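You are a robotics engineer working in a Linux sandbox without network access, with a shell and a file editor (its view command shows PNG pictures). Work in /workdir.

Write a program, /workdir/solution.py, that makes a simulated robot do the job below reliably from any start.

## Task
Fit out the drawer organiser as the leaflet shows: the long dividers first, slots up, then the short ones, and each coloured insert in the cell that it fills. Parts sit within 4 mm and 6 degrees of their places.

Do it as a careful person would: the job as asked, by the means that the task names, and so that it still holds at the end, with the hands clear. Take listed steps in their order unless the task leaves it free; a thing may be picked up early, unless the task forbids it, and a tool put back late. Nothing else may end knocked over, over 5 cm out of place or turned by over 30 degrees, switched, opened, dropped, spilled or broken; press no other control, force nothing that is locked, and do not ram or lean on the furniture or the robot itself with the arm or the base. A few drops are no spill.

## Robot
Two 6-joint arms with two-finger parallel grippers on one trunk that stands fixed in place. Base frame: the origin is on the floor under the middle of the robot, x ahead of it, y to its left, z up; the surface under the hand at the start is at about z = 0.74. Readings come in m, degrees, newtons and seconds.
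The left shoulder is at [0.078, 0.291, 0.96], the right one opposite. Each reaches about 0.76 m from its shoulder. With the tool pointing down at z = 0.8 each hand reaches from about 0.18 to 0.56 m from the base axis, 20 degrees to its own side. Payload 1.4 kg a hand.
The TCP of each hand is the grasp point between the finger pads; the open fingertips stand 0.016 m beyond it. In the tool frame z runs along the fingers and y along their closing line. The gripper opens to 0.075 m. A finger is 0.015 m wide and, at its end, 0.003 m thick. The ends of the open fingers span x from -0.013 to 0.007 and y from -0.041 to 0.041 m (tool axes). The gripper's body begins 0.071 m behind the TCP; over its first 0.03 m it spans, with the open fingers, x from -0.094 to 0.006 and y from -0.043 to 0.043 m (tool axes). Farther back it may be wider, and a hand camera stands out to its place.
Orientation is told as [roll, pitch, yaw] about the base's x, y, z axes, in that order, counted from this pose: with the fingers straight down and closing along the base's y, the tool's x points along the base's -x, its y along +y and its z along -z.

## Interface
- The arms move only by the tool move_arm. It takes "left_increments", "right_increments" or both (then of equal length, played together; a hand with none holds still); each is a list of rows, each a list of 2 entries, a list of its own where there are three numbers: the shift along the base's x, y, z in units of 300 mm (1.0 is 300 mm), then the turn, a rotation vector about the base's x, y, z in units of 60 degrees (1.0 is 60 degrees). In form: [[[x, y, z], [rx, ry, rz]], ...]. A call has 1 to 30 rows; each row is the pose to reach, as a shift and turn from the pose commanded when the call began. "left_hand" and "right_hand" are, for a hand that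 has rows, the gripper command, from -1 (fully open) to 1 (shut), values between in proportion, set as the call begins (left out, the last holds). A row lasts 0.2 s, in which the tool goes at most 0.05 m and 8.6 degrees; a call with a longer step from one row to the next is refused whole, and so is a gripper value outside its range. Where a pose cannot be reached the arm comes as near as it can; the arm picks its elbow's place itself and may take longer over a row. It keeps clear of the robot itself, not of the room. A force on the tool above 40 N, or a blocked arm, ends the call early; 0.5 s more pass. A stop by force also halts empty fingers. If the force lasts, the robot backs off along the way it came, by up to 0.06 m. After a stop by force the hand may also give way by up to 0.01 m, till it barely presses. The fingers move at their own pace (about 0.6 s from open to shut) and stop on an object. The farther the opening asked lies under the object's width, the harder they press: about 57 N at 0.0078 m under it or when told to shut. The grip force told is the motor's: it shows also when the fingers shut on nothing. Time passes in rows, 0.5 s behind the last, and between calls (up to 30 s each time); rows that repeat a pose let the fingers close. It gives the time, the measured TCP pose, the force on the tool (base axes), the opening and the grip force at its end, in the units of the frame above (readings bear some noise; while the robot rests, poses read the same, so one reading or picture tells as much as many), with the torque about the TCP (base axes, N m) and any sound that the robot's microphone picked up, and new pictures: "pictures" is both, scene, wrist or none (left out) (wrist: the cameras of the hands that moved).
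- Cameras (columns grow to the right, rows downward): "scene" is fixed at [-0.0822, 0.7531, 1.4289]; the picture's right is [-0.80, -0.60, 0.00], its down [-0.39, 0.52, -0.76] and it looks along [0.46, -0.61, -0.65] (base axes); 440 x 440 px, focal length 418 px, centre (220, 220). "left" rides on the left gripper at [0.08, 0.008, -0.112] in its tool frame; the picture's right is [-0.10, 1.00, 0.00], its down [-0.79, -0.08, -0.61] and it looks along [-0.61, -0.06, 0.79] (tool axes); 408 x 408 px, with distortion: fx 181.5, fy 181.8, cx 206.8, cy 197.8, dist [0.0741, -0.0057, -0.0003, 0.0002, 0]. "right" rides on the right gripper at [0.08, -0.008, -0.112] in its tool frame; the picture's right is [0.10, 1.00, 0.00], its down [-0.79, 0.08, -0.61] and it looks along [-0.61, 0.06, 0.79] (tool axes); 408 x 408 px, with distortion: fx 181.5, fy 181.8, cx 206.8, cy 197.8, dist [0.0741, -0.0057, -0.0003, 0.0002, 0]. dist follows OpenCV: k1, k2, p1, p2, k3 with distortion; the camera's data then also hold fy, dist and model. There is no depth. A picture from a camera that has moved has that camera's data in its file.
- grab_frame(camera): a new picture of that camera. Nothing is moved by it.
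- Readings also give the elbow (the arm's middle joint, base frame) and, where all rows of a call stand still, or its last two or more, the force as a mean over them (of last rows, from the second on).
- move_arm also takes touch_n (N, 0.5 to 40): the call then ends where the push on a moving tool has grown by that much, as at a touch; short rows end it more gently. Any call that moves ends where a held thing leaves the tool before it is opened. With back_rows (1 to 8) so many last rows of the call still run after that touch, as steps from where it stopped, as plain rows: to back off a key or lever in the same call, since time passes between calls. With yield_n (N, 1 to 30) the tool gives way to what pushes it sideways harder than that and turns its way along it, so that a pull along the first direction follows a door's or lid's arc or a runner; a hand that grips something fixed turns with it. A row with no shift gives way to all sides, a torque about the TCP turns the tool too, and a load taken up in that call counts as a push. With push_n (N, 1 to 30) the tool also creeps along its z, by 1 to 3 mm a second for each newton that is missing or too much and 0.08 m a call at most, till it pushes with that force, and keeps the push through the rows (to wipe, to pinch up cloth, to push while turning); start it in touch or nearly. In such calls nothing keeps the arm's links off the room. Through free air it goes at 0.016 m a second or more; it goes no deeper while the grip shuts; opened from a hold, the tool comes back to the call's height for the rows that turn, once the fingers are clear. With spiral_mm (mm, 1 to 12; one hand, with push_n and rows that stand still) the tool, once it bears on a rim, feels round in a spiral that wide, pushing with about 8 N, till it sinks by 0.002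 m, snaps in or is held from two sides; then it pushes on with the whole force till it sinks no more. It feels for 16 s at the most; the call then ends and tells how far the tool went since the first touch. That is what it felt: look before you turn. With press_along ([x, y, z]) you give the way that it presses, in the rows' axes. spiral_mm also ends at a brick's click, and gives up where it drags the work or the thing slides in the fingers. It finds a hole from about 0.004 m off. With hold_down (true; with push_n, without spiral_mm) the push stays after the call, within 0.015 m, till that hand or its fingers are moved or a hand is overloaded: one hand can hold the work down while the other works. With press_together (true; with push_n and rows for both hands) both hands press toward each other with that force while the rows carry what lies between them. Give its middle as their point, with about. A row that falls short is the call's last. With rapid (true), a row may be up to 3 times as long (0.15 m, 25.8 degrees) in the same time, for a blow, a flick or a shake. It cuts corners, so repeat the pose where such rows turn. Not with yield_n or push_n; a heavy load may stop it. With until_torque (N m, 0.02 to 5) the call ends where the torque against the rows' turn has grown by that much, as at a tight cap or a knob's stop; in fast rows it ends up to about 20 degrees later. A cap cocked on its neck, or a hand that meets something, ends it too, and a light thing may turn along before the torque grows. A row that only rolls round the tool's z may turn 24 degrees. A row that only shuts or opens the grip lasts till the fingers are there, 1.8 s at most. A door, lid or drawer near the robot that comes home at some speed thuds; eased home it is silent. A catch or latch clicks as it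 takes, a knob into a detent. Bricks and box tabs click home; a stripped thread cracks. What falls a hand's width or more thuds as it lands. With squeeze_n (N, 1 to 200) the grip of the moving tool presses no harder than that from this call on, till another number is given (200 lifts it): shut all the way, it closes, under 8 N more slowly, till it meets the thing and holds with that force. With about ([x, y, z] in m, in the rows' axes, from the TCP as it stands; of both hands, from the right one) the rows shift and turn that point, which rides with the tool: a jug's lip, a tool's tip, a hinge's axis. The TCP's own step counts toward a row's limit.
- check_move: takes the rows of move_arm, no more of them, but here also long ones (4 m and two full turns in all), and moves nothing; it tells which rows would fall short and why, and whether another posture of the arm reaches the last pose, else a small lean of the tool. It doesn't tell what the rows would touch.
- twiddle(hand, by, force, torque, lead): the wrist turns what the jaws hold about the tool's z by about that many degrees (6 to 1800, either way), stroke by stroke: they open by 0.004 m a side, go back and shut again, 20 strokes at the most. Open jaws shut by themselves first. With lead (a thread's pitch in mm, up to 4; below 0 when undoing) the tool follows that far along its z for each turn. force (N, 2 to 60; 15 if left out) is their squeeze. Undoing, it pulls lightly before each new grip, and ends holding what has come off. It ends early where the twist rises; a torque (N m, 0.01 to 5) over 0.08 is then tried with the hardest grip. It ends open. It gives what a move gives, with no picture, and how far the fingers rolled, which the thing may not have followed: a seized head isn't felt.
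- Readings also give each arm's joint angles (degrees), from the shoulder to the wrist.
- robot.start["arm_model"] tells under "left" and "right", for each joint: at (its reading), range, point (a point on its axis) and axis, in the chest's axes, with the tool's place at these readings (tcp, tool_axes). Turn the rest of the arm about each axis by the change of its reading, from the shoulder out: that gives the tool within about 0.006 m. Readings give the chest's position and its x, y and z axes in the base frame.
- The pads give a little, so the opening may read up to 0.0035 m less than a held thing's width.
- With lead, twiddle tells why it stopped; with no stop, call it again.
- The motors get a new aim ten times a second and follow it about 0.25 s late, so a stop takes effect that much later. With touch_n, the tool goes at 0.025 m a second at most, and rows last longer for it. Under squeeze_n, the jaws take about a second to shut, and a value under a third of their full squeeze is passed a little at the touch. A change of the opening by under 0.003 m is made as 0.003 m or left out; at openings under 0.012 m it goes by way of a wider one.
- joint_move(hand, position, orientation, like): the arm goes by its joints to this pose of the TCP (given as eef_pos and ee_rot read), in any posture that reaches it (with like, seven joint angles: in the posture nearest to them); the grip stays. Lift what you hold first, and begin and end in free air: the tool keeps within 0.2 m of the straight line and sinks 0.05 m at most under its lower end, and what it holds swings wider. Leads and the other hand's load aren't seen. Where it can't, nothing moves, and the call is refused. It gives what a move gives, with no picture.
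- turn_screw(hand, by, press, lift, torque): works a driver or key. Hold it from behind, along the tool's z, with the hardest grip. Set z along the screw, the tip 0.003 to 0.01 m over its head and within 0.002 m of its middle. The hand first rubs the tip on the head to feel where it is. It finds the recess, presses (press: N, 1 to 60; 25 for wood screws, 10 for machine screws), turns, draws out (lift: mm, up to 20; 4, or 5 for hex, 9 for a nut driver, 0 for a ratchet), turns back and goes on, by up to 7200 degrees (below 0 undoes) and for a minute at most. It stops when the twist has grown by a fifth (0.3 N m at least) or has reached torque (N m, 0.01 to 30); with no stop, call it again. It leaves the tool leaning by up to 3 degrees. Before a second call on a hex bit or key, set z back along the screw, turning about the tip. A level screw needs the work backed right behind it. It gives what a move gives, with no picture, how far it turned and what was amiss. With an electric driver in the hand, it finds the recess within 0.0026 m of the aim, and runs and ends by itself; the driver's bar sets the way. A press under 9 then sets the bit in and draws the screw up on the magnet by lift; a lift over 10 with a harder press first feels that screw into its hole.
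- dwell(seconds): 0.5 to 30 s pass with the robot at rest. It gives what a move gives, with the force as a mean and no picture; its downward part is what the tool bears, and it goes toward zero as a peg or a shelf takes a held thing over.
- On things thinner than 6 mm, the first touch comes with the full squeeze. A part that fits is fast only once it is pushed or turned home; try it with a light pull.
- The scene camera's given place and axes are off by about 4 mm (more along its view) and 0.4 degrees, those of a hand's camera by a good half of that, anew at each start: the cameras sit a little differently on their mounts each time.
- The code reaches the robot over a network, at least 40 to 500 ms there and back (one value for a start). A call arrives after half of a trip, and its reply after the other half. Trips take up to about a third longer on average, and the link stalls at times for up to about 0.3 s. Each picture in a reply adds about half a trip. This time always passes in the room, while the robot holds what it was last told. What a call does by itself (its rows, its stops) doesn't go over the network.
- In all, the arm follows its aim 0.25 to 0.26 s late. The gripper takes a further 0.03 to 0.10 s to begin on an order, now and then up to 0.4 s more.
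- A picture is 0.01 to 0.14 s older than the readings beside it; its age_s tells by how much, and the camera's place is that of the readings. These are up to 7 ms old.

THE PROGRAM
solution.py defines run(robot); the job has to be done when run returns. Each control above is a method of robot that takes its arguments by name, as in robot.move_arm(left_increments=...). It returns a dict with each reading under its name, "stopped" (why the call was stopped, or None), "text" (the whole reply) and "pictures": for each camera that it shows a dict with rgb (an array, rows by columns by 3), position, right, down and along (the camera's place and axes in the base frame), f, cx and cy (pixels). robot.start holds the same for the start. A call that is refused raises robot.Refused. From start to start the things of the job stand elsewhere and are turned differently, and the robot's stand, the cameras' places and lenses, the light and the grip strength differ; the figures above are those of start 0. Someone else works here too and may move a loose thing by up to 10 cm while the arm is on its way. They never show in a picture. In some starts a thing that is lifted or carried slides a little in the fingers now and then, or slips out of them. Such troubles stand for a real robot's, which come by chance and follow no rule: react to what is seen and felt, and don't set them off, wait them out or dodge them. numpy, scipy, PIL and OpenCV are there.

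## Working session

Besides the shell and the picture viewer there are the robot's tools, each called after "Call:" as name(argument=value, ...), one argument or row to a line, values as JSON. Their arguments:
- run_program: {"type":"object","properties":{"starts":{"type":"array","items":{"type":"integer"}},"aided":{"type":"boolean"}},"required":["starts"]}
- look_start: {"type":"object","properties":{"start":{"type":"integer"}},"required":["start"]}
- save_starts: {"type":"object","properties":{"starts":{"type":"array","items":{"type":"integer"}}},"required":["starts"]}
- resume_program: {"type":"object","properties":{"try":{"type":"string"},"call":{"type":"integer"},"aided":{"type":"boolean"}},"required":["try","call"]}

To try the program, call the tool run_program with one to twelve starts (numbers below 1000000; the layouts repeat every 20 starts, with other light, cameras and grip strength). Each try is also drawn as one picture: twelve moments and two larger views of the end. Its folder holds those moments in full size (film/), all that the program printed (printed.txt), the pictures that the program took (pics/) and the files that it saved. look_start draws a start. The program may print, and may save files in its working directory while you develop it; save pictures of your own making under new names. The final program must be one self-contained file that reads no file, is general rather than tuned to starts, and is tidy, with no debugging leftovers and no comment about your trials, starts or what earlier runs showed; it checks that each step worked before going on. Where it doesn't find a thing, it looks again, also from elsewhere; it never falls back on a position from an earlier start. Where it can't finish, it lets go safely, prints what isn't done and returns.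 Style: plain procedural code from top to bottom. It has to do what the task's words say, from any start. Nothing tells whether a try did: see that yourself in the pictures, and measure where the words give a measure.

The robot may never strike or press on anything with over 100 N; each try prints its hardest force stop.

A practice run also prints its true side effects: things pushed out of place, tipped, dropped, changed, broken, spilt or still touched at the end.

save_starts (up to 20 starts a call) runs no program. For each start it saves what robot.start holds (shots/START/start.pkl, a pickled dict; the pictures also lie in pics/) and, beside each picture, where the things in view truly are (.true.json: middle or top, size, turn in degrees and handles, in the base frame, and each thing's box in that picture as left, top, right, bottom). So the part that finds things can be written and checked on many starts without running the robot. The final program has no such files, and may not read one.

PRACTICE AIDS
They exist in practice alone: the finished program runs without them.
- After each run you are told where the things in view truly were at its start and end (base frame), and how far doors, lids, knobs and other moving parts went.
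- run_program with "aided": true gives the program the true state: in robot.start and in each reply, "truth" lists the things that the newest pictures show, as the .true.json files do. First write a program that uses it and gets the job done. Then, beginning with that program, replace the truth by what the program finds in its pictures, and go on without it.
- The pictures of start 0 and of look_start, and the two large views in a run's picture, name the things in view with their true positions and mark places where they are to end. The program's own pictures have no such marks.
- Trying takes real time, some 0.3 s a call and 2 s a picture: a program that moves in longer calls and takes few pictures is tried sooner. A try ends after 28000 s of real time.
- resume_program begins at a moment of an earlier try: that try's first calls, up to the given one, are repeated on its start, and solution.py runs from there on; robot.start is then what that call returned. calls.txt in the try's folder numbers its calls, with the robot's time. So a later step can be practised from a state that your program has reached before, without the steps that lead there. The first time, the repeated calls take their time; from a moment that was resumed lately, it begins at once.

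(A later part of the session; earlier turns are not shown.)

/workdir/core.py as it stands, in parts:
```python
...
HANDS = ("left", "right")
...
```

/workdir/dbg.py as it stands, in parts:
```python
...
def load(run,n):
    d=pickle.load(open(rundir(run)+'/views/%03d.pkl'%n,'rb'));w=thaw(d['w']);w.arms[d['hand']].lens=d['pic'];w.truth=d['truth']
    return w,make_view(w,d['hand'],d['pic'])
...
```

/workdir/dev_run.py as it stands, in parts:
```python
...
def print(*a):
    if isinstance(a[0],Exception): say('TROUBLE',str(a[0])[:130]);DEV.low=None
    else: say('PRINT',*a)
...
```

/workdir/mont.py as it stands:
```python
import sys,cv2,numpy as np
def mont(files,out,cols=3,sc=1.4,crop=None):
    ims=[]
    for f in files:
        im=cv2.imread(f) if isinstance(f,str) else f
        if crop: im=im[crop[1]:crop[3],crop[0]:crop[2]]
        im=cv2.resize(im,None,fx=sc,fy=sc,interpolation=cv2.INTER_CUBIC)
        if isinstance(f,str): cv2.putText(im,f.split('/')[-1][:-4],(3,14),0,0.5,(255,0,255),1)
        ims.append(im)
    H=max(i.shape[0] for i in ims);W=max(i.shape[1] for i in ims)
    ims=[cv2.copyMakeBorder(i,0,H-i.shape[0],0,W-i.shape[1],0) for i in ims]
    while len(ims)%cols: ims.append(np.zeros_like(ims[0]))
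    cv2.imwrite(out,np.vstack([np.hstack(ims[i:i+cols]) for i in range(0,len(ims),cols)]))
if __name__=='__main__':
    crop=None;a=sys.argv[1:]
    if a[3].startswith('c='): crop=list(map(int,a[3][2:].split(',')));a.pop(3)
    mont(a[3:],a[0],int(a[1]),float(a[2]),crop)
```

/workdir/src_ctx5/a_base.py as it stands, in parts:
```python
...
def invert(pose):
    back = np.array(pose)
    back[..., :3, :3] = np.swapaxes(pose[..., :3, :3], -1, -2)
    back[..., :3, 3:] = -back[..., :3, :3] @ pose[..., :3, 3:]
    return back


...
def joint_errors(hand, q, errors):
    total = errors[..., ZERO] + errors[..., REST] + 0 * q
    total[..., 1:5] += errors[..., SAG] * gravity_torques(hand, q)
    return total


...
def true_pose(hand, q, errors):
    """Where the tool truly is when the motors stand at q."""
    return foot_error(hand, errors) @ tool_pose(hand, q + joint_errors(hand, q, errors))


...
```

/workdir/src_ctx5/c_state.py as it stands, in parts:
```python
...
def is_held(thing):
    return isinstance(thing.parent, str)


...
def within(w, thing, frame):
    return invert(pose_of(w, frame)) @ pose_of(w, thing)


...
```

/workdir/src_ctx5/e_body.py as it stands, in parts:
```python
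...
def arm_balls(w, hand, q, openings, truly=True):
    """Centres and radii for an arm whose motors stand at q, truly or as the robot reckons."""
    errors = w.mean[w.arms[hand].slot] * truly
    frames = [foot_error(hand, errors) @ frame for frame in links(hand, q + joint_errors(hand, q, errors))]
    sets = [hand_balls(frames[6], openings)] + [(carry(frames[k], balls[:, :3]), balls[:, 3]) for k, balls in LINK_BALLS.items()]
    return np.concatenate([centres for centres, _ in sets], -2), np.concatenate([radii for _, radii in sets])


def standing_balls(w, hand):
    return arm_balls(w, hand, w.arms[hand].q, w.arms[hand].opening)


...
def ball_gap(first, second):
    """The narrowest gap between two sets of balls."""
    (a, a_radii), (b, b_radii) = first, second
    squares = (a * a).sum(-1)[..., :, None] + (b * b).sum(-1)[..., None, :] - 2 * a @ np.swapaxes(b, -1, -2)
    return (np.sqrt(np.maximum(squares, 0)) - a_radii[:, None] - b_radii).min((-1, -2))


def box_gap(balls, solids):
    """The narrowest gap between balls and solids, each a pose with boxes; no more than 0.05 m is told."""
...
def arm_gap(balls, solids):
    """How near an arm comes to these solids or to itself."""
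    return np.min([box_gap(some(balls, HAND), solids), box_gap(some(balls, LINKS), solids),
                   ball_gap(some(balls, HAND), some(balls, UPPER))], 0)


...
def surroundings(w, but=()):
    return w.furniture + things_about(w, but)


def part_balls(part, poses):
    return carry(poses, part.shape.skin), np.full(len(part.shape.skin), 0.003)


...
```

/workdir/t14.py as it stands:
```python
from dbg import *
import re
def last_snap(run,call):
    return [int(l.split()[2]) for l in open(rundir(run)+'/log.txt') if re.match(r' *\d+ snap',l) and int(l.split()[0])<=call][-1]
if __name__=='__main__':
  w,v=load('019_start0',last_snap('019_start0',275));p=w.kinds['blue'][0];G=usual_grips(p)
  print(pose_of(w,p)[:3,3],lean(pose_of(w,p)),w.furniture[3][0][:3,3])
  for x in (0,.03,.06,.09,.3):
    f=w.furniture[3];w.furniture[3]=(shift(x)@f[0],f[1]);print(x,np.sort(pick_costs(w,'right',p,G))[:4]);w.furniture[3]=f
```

```bash
cd /workdir && cat > t20.py <<'E'
from t14 import *
w,v=load('022_start12',last_snap('022_start12',140))
print([ (t.name,t.parent) for t in w.things if is_held(t)], w.arms['right'].q, w.mean[w.arms['left'].slot][:6])
p=[t for t in w.things if is_held(t)][0]
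for q in ([28.6,58.4,42.3,77.6,90.1,113],[28.6,60.1,30.2,73.5,90.3,113],[28.6,59.6,30.1,72.2,90.2,113],[28.7,60.5,30.8,73.7,90.2,113],[28.7,65.5,29.8,71.9,90.3,113],[28.6,65.3,30.5,71.8,90.3,113],[28.6,65.7,29.5,72,90.2,113]):
    q=np.array(q);e=w.mean[w.arms['left'].slot];T=true_pose('left',q,e);B=arm_balls(w,'left',q,.005)
    P=T@within(w,p,'left')
    print(q[1:4],'trueq',(q+joint_errors('left',q,e))[1:4],'tcp',T[:3,3]*1e3,'other %.0f'%(1e3*ball_gap(B,standing_balls(w,'right'))),'part-other %.0f'%(1e3*ball_gap(part_balls(p,P),standing_balls(w,'right'))),'part-solid %.0f'%(1e3*box_gap(part_balls(p,P),surroundings(w,but=[p]))),'arm %.0f'%(1e3*arm_gap(B,surroundings(w,but=[p]))))
print(invert(within(w,p,'left'))[:3,3])
E
python3 t20.py; grep -n "" runs/022_start12/log.txt | sed -n '/LOWER long1/,$p' | grep -v learn | cut -c1-170 | head -60; ls runs/023_start12 runs/023_start12/film
```

```text
[('long', 'left')] [ 40.787   7.091 117.181  14.634 121.84   36.449] [-2.523  0.257 -0.364  5.846 -1.303  1.027]
[58.4 42.3 77.6] trueq [59.201 42.323 83.46 ] tcp [490.953  45.285 863.584] other 52 part-other 87 part-solid 33 arm 41
[60.1 30.2 73.5] trueq [60.916 30.24  79.487] tcp [542.46   20.058 908.899] other 79 part-other 107 part-solid 50 arm 38
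[59.6 30.1 72.2] trueq [60.416 30.142 78.203] tcp [547.561  17.145 915.565] other 80 part-other 111 part-solid 50 arm 39
[60.5 30.8 73.7] trueq [61.317 30.839 79.677] tcp [539.177  20.376 901.89 ] other 80 part-other 106 part-solid 50 arm 38
[65.5 29.8 71.9] trueq [66.332 29.84  77.858] tcp [543.453  19.173 861.878] other 81 part-other 124 part-solid 27 arm 31
[65.3 30.5 71.8] trueq [66.131 30.54  77.754] tcp [542.415  20.782 860.259] other 80 part-other 124 part-solid 25 arm 31
[65.7 29.5 72. ] trueq [66.532 29.54  77.958] tcp [544.095  19.62  861.552] other 82 part-other 125 part-solid 27 arm 31
[-0.052  0.     0.01 ]
194: 86 LOWER long1 left -57,0,8/179:0 [ 0. 19.]
195: 89 snap 32 right t=163 cam [ 19.8   0.8 108.4]
199: 89   feet seen r -6.7 -2.3 79.7 | -6.7 -4.0 77.3
200: 89     votes long1 99.3 -92
201: 90   feet move -2.2 0.6 71.7 | -2.3 1.5 70.6 F [-8.3, 4.7, -0.5] lead [ 0.3  0.6 -0.5  0.4 -0.6  0.4]
202: 91   feet move -4.0 -5.7 53.1 | -4.1 -5.0 47.6 F [7.5, -3.7, -1.4] lead [ 0.3 -0.5 -0.5 -0.3 -0.7  0.3]
203: 92 snap 33 left t=168 cam [50.7 -4.2 94.1]
204: 93 snap 34 right t=168 cam [ 19.9   0.7 108.4]
208: 93   feet seen l -7.3 -8.5 57.6 | -7.4 -8.0 53.2
212: 93   feet seen r -4.0 -5.1 50.8 | -4.0 -7.1 47.3
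213: 94   feet move -1.2 -0.9 60.9 | -1.2 -0.5 59.8 F [-16.8, 9.2, -2.0] lead [ 0.3  0.3  0.1 -0.2 -0.6  0.3]
214: 95   feet move -1.4 -3.0 54.3 | -1.4 -2.1 52.0 F [11.1, -5.2, 0.4] lead [ 0.2 -1.1  0.1 -1.1 -0.7  0.2]
215: 96 snap 35 left t=174 cam [50.9 -4.5 94.4]
216: 97 snap 36 right t=174 cam [ 19.9   0.7 108.4]
220: 97   feet seen l 0.2 -7.0 57.0 | 0.2 -5.0 56.4
224: 97   feet seen r -2.1 -3.6 53.3 | -2.3 0.3 45.4
225: 99   feet move 13.8 29.3 70.8 | 13.5 34.6 81.5 F [-18.3, 10.5, -7.3] lead [ 0.2  0.7 -1.4 10.9 -0.5 -0.1]
226:101   feet move -5.0 -3.3 67.4 | -5.0 -2.9 65.1 F [-10.2, 3.7, -3.4] lead [-0.  -0.8 -1.3  0.2 -0.7  0. ]
227:102   feet move -0.4 0.6 64.4 | -0.4 0.2 64.7 F [-14.3, 7.0, -2.7] lead [ 0.3 -0.6 -0.6 -0.2 -0.7  0.5]
228:103 snap 37 left t=185 cam [50.7 -4.2 95.8]
229:104 snap 38 right t=185 cam [ 19.9   0.7 108.4]
233:104   feet seen l -0.3 -0.2 66.0 | -0.3 -1.5 66.4
237:104   feet seen r 2.1 -0.4 65.4 | 2.0 -2.3 74.1
238:105   feet move -0.7 0.5 61.2 | -0.7 2.0 61.6 F [-10.3, 5.2, -1.8] lead [ 0.3  0.9 -0.9  0.3  0.3  0.3]
239:106   feet move -0.8 1.2 52.4 | -0.8 1.5 50.3 F [6.9, -1.5, 2.0] lead [ 0.3  0.1  0.3 -0.6 -0.  -0.2]
240:107 snap 39 left t=190 cam [50.9 -4.5 94. ]
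241:108 snap 40 right t=190 cam [ 19.9   0.6 108.4]
245:108   feet seen l -2.4 -2.4 51.3 | -2.4 -3.3 48.8
249:108   feet seen r -3.1 -0.4 50.9 | -3.2 1.6 44.4
250:110   feet move 10.5 23.7 72.9 | 10.5 24.0 79.9 F [-13.7, 8.2, -5.8] lead [ 0.1  1.5 -2.3  9.4 -0.  -0.1]
251:112 snap 41 right t=198 cam [27.3 -5.8 94.9]
255:112   feet seen r 7.7 20.2 73.1 | 7.5 23.8 81.1
256:112     votes long1 118.2 -91
257:114   feet move 13.1 31.2 72.9 | 12.7 31.3 89.4 F [-13.3, 7.8, -5.1] lead [-0.1  0.6 -0.4  6.9 -0.8 -0.3]
258:116   feet move 0.7 2.6 62.1 | 0.7 2.9 65.0 F [-6.3, 2.7, -3.2] lead [-0.1 -0.2 -1.8  3.3 -0.5 -0.2]
259:117 snap 42 left t=206 cam [51.  -4.8 95.4]
260:118 snap 43 right t=206 cam [27.4 -5.9 95. ]
264:118   feet seen l 0.3 -0.4 71.9 | 0.2 -2.8 60.2
268:118   feet seen r 1.8 4.1 59.9 | 1.8 3.5 62.3
269:119   feet move -2.0 0.8 55.5 | -2.1 1.4 52.6 F [17.9, -10.3, 0.2] lead [-0.1 -1.  -0.7 -0.  -0.1  0.3]
270:120   feet move -1.5 -1.4 50.8 | -1.5 -0.7 48.8 F [2.1, -1.8, -2.2] lead [-0.1 -1.1 -0.9 -0.1 -0.8  0.2]
271:121 snap 44 left t=212 cam [50.7 -4.7 94.1]
272:122 snap 45 right t=212 cam [27.4 -5.9 94.9]
276:122   feet seen l -3.7 -4.7 49.8 | -3.7 -5.4 47.7
280:122   feet seen r -0.2 -1.6 50.1 | -0.2 -1.1 47.9
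281:123   feet move 0.6 2.3 53.4 | 0.5 3.8 54.9 F [1.7, -0.7, 0.7] lead [-0.  -0.3  1.  -1.2 -0.5  0.2]
282:124 snap 46 left t=216 cam [50.9 -4.6 94.5]
283:125 snap 47 right t=216 cam [27.4 -5.9 94.9]
287:125   feet seen l -1.3 -1.0 53.7 | -1.3 -1.5 55.1
291:125   feet seen r 1.6 2.5 53.8 | 1.6 3.1 55.0
292:128   feet move 2.4 -1.6 41.0 | 2.3 -0.3 43.7 F [16.0, -9.3, -0.2] lead [-0.2 -1.7  1.1 -1.3  0.1 -0.4]
293:129 snap 48 left t=230 cam [50.8 -4.7 93.4]
294:130 snap 49 right t=230 cam [27.4 -5.9 94.9]
298:130   feet seen l -2.1 -4.3 44.4 | -2.1 -5.8 45.2
302:130   feet seen r 4.1 -2.2 37.6 | 3.9 -1.4 48.2
303:133   feet move 4.5 4.8 38.9 | 4.5 4.8 43.8 F [11.0, -5.6, 0.7] lead [-0.2 -0.7  0.2  0.2  0.3 -0.3]
304:134 snap 50 left t=247 cam [50.9 -5.1 93. ]
305:135 snap 51 right t=247 cam [27.3 -6.1 94.9]
309:135   feet seen l 1.0 1.9 38.6 | 1.0 0.6 43.5
313:135   feet seen r 7.8 6.7 35.2 | 7.6 2.8 48.5
runs/023_start12:
calls.txt
film
film.png
log.txt
pics
printed.txt
solution.py

runs/023_start12/film:
00_0s.png
01_15s.png
02_35s.png
03_49s.png
04_62s.png
05_95s.png
06_107s.png
07_130s.png
08_147s.png
09_163s.png
10_193s.png
11_205s.png
```

View /workdir/runs/023_start12/film/11_205s.png

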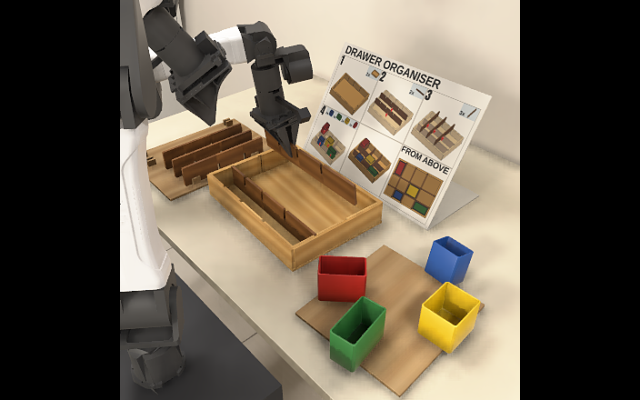

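```bash
cd /workdir && cat > t21.py <<'E'
import pickle,glob,numpy as np
from core import *
np.set_printoptions(precision=1,suppress=True,linewidth=180)
R=[]
for f in sorted(glob.glob('runs/019*/views/*.pkl')+glob.glob('runs/022*/views/*.pkl')):
    w=pickle.load(open(f,'rb'))['w']
    for h in HANDS:
        a=w.arms[h];R.append((f[5:],h,a.q,a.aim-a.q,joint_errors(h,a.q,w.mean[a.slot])))
pickle.dump(R,open('postures.pkl','wb'))
last=None
for f,h,q,l,e in R:
    if q[3]+e[3]>76 or abs(l[3])>2.5:
        key=(f.split('/')[0],h,tuple(np.round(q/6)))
        if key!=last: print(f.replace('/views/',' ')[:-4],h[0],q,'lead',l[1:4],'err4 %.1f'%e[3])
        last=key
E
python3 t21.py | head -70
```

```text
019_start0 006 l [ 25.2  -0.7 116.6  76.2 124.2  99.4] lead [ 0.4 -0.6  0.6] err4 0.0
019_start0 010 r [ 56.3  56.3  42.6  76.4 101.3  68.4] lead [ 1.5 -1.4  1.1] err4 0.2
019_start0 063 r [ 18.8  21.4  79.6  79.5  38.4 -82.5] lead [ 0.7 -0.6  0.6] err4 1.1
019_start0 118 r [ 11.8  51.   38.3  76.1 100.7  24.9] lead [ 1.  -0.9  0.3] err4 1.0
019_start0 122 r [ -6.7  47.5  55.9  77.   51.9 -50.6] lead [ 0.8 -0.8  0.5] err4 0.9
019_start0 159 r [  1.1  49.9  48.5  76.3  66.6 -55.3] lead [ 1.  -0.9  0.6] err4 1.0
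019_start0 179 r [ -1.4  53.2  51.2  78.6  52.6 -35.5] lead [-0.6 -0.1  0.9] err4 0.9
019_start0 193 r [ -1.9  52.4  43.7  79.6  98.9 103.4] lead [-1.3 -0.1  0.5] err4 1.0
019_start0 204 r [  0.5  55.2  42.   77.1  56.7 -18.9] lead [ 0.8 -0.8  0.8] err4 1.0
019_start0 205 r [ -2.1  51.1  54.5  79.7  48.3 -68.6] lead [-0.7 -0.   0.6] err4 0.9
019_start0 262 r [ 25.4  53.3  49.3  78.9 100.3 -81.8] lead [ 1.3 -1.2  0.9] err4 1.0
019_start0 274 r [-2.7 25.5 93.1 78.7 79.7 89.2] lead [-0.8  0.4  0.6] err4 0.8
019_start0 279 r [ 15.4  50.3  52.6  76.6  67.9 -96.4] lead [ 1.  -0.8  0.7] err4 1.0
019_start0 312 r [ -8.4  39.2  73.4  76.2  75.7 106.5] lead [-0.7 -0.2  0.7] err4 0.9
019_start0 318 r [-3.2 57.9 36.5 75.4 99.7 -4.6] lead [0.5 0.2 0.1] err4 1.1
019_start0 324 l [ 65.9  18.5  89.   76.2 126.2  87. ] lead [ 0.5 -0.1  0.6] err4 0.1
019_start0 345 l [ -2.3  -3.  110.   79.6  46.8 -61.7] lead [-0.7  0.7  0.6] err4 0.1
019_start0 351 r [-3.2 50.9 52.  76.9 89.6 57. ] lead [ 1.3 -1.8  1.4] err4 0.9
019_start0 375 r [ -4.5  57.9  38.7  77.2  56.2 -75.7] lead [ 0.7 -0.1  0.5] err4 1.0
019_start0 396 r [-4.5 52.8 49.1 77.7 83.4 90. ] lead [-1.1  0.5  0.2] err4 0.9
019_start0 420 r [  3.4  44.3  54.7  75.1  85.5 101.4] lead [ 0.2  0.6 -0.2] err4 1.0
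019_start0 473 r [  15.1   55.4   45.9   79.3   94.  -107.8] lead [-0.3 -0.4  0.2] err4 0.9
019_start0 496 r [-19.8  47.7  58.8  78.5  72.9 -19.2] lead [ 1.  -0.5  0.9] err4 0.9
019_start0 497 r [ -8.9  35.9  72.8  76.4 113.5  80.6] lead [-0.7 -0.1 -0.2] err4 0.9
019_start0 504 l [ 14.7  23.7  90.5  73.2 120.4 105.9] lead [ 1.8 -3.6  4.1] err4 0.1
019_start0 508 l [41.5 53.1 45.  41.6 96.5 45.7] lead [ 3.2 -6.7  3.3] err4 0.6
019_start0 512 l [45.7 60.8 47.7 39.3 93.  98.5] lead [ 2.9 -5.6  5. ] err4 0.5
019_start0 514 l [45.8 60.9 47.9 39.2 93.  98.5] lead [ 2.8 -5.9  5.1] err4 0.5
019_start0 519 r [  14.6   45.2   61.1   76.    92.1 -103.4] lead [ 2.4 -3.9  1.9] err4 0.9
019_start0 523 r [ -3.4  41.1  65.6  77.7 120.8  36.1] lead [ 1.8 -2.1  0.6] err4 0.9
019_start0 526 l [  1.1  -0.3 102.7  73.8 110.1  91.5] lead [ 1.6 -3.5  3.7] err4 0.2
019_start0 530 l [38.6 52.9 69.5 26.  74.4 91.4] lead [ 1.4 -3.9  3. ] err4 0.5
019_start0 534 l [ 43.4  31.2  99.4  15.4  89.9 108.6] lead [-0.9 -2.4  3.1] err4 0.5
019_start0 538 r [ 9.2 46.1 61.2 78.5 84.2 94.4] lead [ 0.7 -2.5  1.5] err4 0.9
019_start0 539 l [ 43.6  30.9  99.8  15.1  89.9 108.7] lead [-0.7 -2.8  3.4] err4 0.5
019_start0 546 l [ 72.1   4.9 106.1  71.1 128.8  94.6] lead [ 1.9 -3.4  3.5] err4 0.2
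019_start0 547 l [ 18.4   6.3 107.9  65.  123.  100.7] lead [ 0.8 -2.7  2.9] err4 0.2
019_start0 550 r [ 23.5  53.6  44.6  76.5  99.5 -72.9] lead [ 2.7 -3.9  1.8] err4 1.0
019_start0 559 l [39.6 62.9 43.5 38.9 87.2 92.7] lead [ 3.7 -7.8  6.1] err4 0.5
019_start0 560 l [39.6 63.  43.6 38.9 87.2 92.6] lead [ 3.6 -7.8  6.1] err4 0.5
019_start0 568 l [ 56.6  -7.5 101.   71.6 110.5  59.1] lead [ 0.4 -3.1  2.6] err4 0.3
019_start0 577 l [35.4 54.8 45.3 55.9 75.6 92.1] lead [ 3.8 -7.9  6.3] err4 0.4
019_start0 580 r [ -3.8  55.9  45.7  49.5  61.4 -92.1] lead [ 3.4 -4.7  2.8] err4 1.3
019_start0 581 l [35.4 54.8 45.3 55.9 75.6 92.1] lead [ 3.8 -7.9  6.3] err4 0.5
019_start0 588 l [ 15.    2.4 103.5  61.6 119.   92.4] lead [ 1.8 -3.7  4.1] err4 0.3
019_start0 595 r [   9.6   42.9   59.8   75.6   71.4 -108. ] lead [ 3.  -4.1  2.3] err4 1.0
019_start0 602 r [-53.1  20.8 111.1  80.2  77.4 104.3] lead [ 0.8 -0.7  0.2] err4 0.6
019_start0 606 l [ 18.3 -25.6 137.3  37.4 114.7  77.1] lead [ 0.4 -1.8  3.6] err4 0.5
019_start0 610 l [ 47.8  52.7  62.2  31.1 100.4 106.9] lead [ 2.5 -5.6  4.6] err4 0.5
019_start0 614 l [27.2 53.6 65.9 33.2 73.1 86.1] lead [ 1.6 -4.4  4.6] err4 0.5
019_start0 618 l [29.  57.2 40.3 68.9 69.4 28.5] lead [ 1.5 -3.5  2.6] err4 0.3
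019_start0 619 r [  2.5  45.6  60.1  77.2  76.3 -47.5] lead [ 2.4 -3.1  1.7] err4 0.9
019_start0 620 l [29.  57.2 40.3 68.9 69.4 28.5] lead [ 1.5 -3.5  2.6] err4 0.4
019_start0 620 r [-16.8  59.4  38.3  76.6  63.3   6.4] lead [ 1.3 -0.9 -0.7] err4 1.0
019_start0 621 l [29.  57.2 40.3 68.9 69.4 28.5] lead [ 1.5 -3.5  2.6] err4 0.4
019_start1 007 l [ -3.   46.   71.5  76.2  62.  -98.8] lead [ 0.8 -0.5  0.6] err4 0.7
019_start3 165 l [ 22.8  35.6  71.5  77.   36.2 -78.6] lead [ 1.2 -1.6  1.8] err4 -0.4
019_start3 215 l [ 16.1  41.3  48.3  77.3  47.  -52.3] lead [ 0.8 -0.4  0.2] err4 -0.3
019_start5 019 r [ 73.1  27.6  72.1  76.7 142.4 107.3] lead [ 0.7 -0.3  0.4] err4 4.1
019_start5 074 r [ 49.3  41.   65.7  66.9 105.5  62.1] lead [ 1.9 -3.1  2.6] err4 4.6
019_start5 076 l [   1.5   42.4   65.9   79.8   61.3 -102.1] lead [ 0.5  0.4 -0.1] err4 0.6
019_start5 076 r [ 49.3  41.   65.7  66.9 105.5  62.1] lead [ 1.9 -3.1  2.6] err4 4.4
019_start5 095 r [ -0.7  29.   92.5  74.6  32.2 -89.4] lead [ 0.5 -1.1  0.9] err4 4.3
019_start5 150 r [-32.6  33.9  81.6  60.3  92.1  70.5] lead [-0.6 -2.7  2.5] err4 4.4
019_start5 200 r [  1.6  -1.1 155.4  -1.  136.7  74.5] lead [-0.7 -1.8  2.9] err4 4.6
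019_start7 004 l [ 15.3  40.8  54.2  77.2  53.5 -82.9] lead [ 1.1 -1.2  0.9] err4 0.1
019_start7 110 r [ 47.4  57.3  46.5  77.7  91.  -50.6] lead [0.4 0.1 0.2] err4 -1.4
022_start10 015 r [ -6.1  46.9  58.3  77.6  48.6 -93.4] lead [ 0.8 -0.5  0.4] err4 1.3
022_start10 075 r [ 30.8  51.8  55.   77.1 111.6 102.5] lead [ 0.7 -0.3  0.2] err4 1.3
022_start10 160 l [ -21.9   32.1   64.9   75.    50.  -100.5] lead [ 1.2 -1.1  0.8] err4 2.9Exception ignored on flushing sys.stdout:
BrokenPipeError: [Errno 32] Broken pipe
```

```bash
cd /workdir && for r in 022_start19 019_start5; do grep -B12 "missed" runs/$r/log.txt | grep -v learn | head -14 | cut -c1-150; done; grep -h "TAKE" runs/022*/log.txt runs/019*/log.txt | grep -E "long|short" | awk '{print $4,$5}' | sed 's/[0-9] / /' | awk -F'[ ,]' '{a=$2<0?-$2:$2; print $1,a}' | sort | uniq -c | tr '\n' ';'; sed -n 38,46p runs/022_start19/calls.txt | cut -c1-250
```

```text
 30     votes green 69.9 138
 31 TAKE left long0 120,0,9/0:-14
 34 snap 11 left t=78 cam [44.1 41.8 91.5]
 36 snap 12 left t=79 cam [44.4 42.4 91.6]
 42 snap 13 left t=88 cam [45.5 42.6 87.2]
 43 TROUBLE the left hand missed the long part
 28     votes yellow 35.2 134
 30 snap 11 right t=62 cam [ 27.1 -44.7  98. ]
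 30     votes green 97.0 12
 31 TAKE left long0 135,0,9/0:-14
 34 snap 12 left t=82 cam [42.  41.  91.6]
 39 snap 13 left t=90 cam [43.2 41.5 86.9]
 40 TROUBLE the left hand missed the long part
      8 long 0;      3 long 120;      2 long 135;      5 long 15;      4 long 30;      5 long 45;      5 long 60;      8 long 75;      3 long 90;      1 short 0;     20 short 15;      8 short 30;      4 short 45;     11 short 60;     10 short 75;     14 short 90;38 83.1 s move_arm
39 85.2 s move_arm
40 86.7 s move_arm
41 88.2 s move_arm
42 88.3 s grab_frame
43 89.8 s move_arm
44 90.9 s move_arm
45 92.5 s move_arm
46 94.4 s move_arm
```

```bash
cd /workdir && awk '$1>=188 && $1<=224' runs/022_start19/log.txt | cut -c1-130 | head -70; python3 dbg.py 022_start19 1.3 74 75 76
```

```text
188 snap 71 left t=314 cam [23.7 21.7 96.9]
188     learn case q0.76 n503 s9 [-0.0 1.4 0.2 | 0.18 0.02 0.11]
188     learn rack q0.58 n138 s1 [0.1 -0.0 -0.1 | -0.02 -0.00 -0.01]
188     learn long1 q0.70 n67 s3 [0.0 0.0 -0.0 | 0.33 -0.12 0.26]
188   feet seen r -0.5 -0.8 41.6 | -0.5 -0.5 43.7
188     learn case q0.62 n616 s5 [-0.0 -0.0 0.1 | -0.00 0.00 -0.00]
188     learn long1 q0.66 n241 s1 [0.1 -0.0 -0.1 | 0.01 -0.00 -0.02]
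188   feet seen l -0.4 -0.7 41.5 | -0.4 -0.5 43.5
189   feet move -0.9 -0.7 1.1 | -0.9 -0.6 2.8 F [5.0, 1.5, 0.6] lead [ 0.5  1.  -0.4 -0.3  0.5  0.3]
190 snap 72 right t=318 cam [ 54.  -20.9  83.7]
191 snap 73 left t=318 cam [23.7 21.7 96.9]
191     learn case q0.69 n424 s12 [-1.5 -0.1 0.2 | 0.09 0.06 -0.09]
191     learn rack q0.57 n95 s5 [3.5 -12.1 -0.2 | -0.02 -0.00 0.94]
191     learn long1 q0.70 n66 s0 [-0.0 -0.1 -0.0 | -0.03 0.01 -0.02]
191   feet seen r 0.7 -0.9 0.9 | 0.7 -0.3 2.9
191     learn case q0.60 n684 s4 [-0.0 -0.0 0.1 | -0.00 0.00 0.00]
191     NOT SEEN rack
191     locate rack False
191     learn long1 q0.54 n153 s0 [0.0 0.0 -0.0 | -0.01 0.03 0.01]
191   feet seen l 0.7 -0.9 0.9 | 0.7 -0.2 2.7
195 snap 74 left t=323 cam [23.7 21.7 96.9]
195     learn case q0.71 n691 s3 [-0.0 -1.4 0.1 | -0.00 0.00 0.07]
195     NOT SEEN rack
195     locate rack False
195     learn long1 q0.55 n168 s1 [0.2 -0.0 0.1 | 0.12 -0.02 -0.03]
195 LOWERED [0.0 0.0 0.0 | 0.00 0.00 0.00]
195 TAKE left short4 -60,0,9/0:-48
198 snap 75 left t=328 cam [24.  18.5 82.9]
198     learn case q0.64 n416 s1 [0.6 0.4 -0.6 | 0.08 -0.02 0.07]
198     learn rack q0.73 n306 s8 [-2.9 14.5 -0.3 | -0.06 0.02 -0.73]
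198     learn short4 q0.74 n76 s1 [-0.4 3.0 0.8 | 0.96 -1.02 1.42]
200 snap 76 left t=330 cam [23.1 19.8 82.3]
200     learn case q0.66 n388 s1 [0.2 -0.6 0.7 | -0.08 0.04 0.09]
200     learn rack q0.65 n317 s8 [-0.0 0.5 0.4 | 0.08 -0.04 0.00]
200     NOT SEEN short4
200 TROUBLE the short part is not where it should be
211 snap 77 right t=348 cam [21.8  2.9 95.3]
211     learn case q0.66 n962 s18 [-0.1 2.0 -0.1 | 0.11 -0.05 0.02]
213 snap 78 left t=353 cam [38.1 58.6 95.8]
213     learn rack q0.80 n541 s5 [-1.6 -0.1 -0.5 | -0.01 0.14 -0.06]
213 HUNT short4 [464.96 224.91 774.73]
215 snap 79 left t=355 cam [39.  39.8 94.2]
215     learn case q0.70 n521 s15 [-1.7 2.0 0.1 | -0.02 -0.00 -0.26]
215     learn rack q0.58 n274 s19 [0.4 0.9 0.0 | -0.01 -0.04 -0.03]
217 snap 80 left t=360 cam [38.5 29.4 99.7]
217     learn case q0.73 n343 s5 [0.3 0.7 -0.1 | 0.16 0.09 0.12]
217     learn rack q0.70 n410 s15 [0.4 -0.9 -0.7 | -0.06 -0.02 -0.02]
219 snap 81 left t=365 cam [ 40.8  15.5 100.8]
219     learn case q0.64 n149 s3 [0.6 0.7 -0.3 | 0.08 -0.03 0.01]
219     learn rack q0.77 n501 s15 [0.8 -0.3 -0.6 | -0.02 -0.03 -0.14]
221 snap 82 right t=370 cam [28.4  8.  95.7]
221     learn case q0.67 n295 s6 [0.8 1.7 -0.6 | 0.11 0.04 0.07]
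221     learn rack q0.75 n391 s11 [0.5 -0.2 -1.2 | -0.21 0.01 -0.05]
221 FOUND short4 [465. 222. 774.] hd -172 lean 0 off 13 -174.0 0
221 TAKE left short2 -75,0,9/0:-32
224 snap 83 left t=384 cam [22.6 29.5 87.7]
224     learn case q0.68 n320 s7 [-1.8 0.7 0.8 | -0.08 0.03 -0.23]
224     learn rack q0.68 n218 s2 [-0.4 0.1 -0.1 | -0.04 0.03 0.04]
224     learn short2 q0.55 n161 s0 [0.4 -0.1 0.0 | 0.12 -0.00 -0.03]
```

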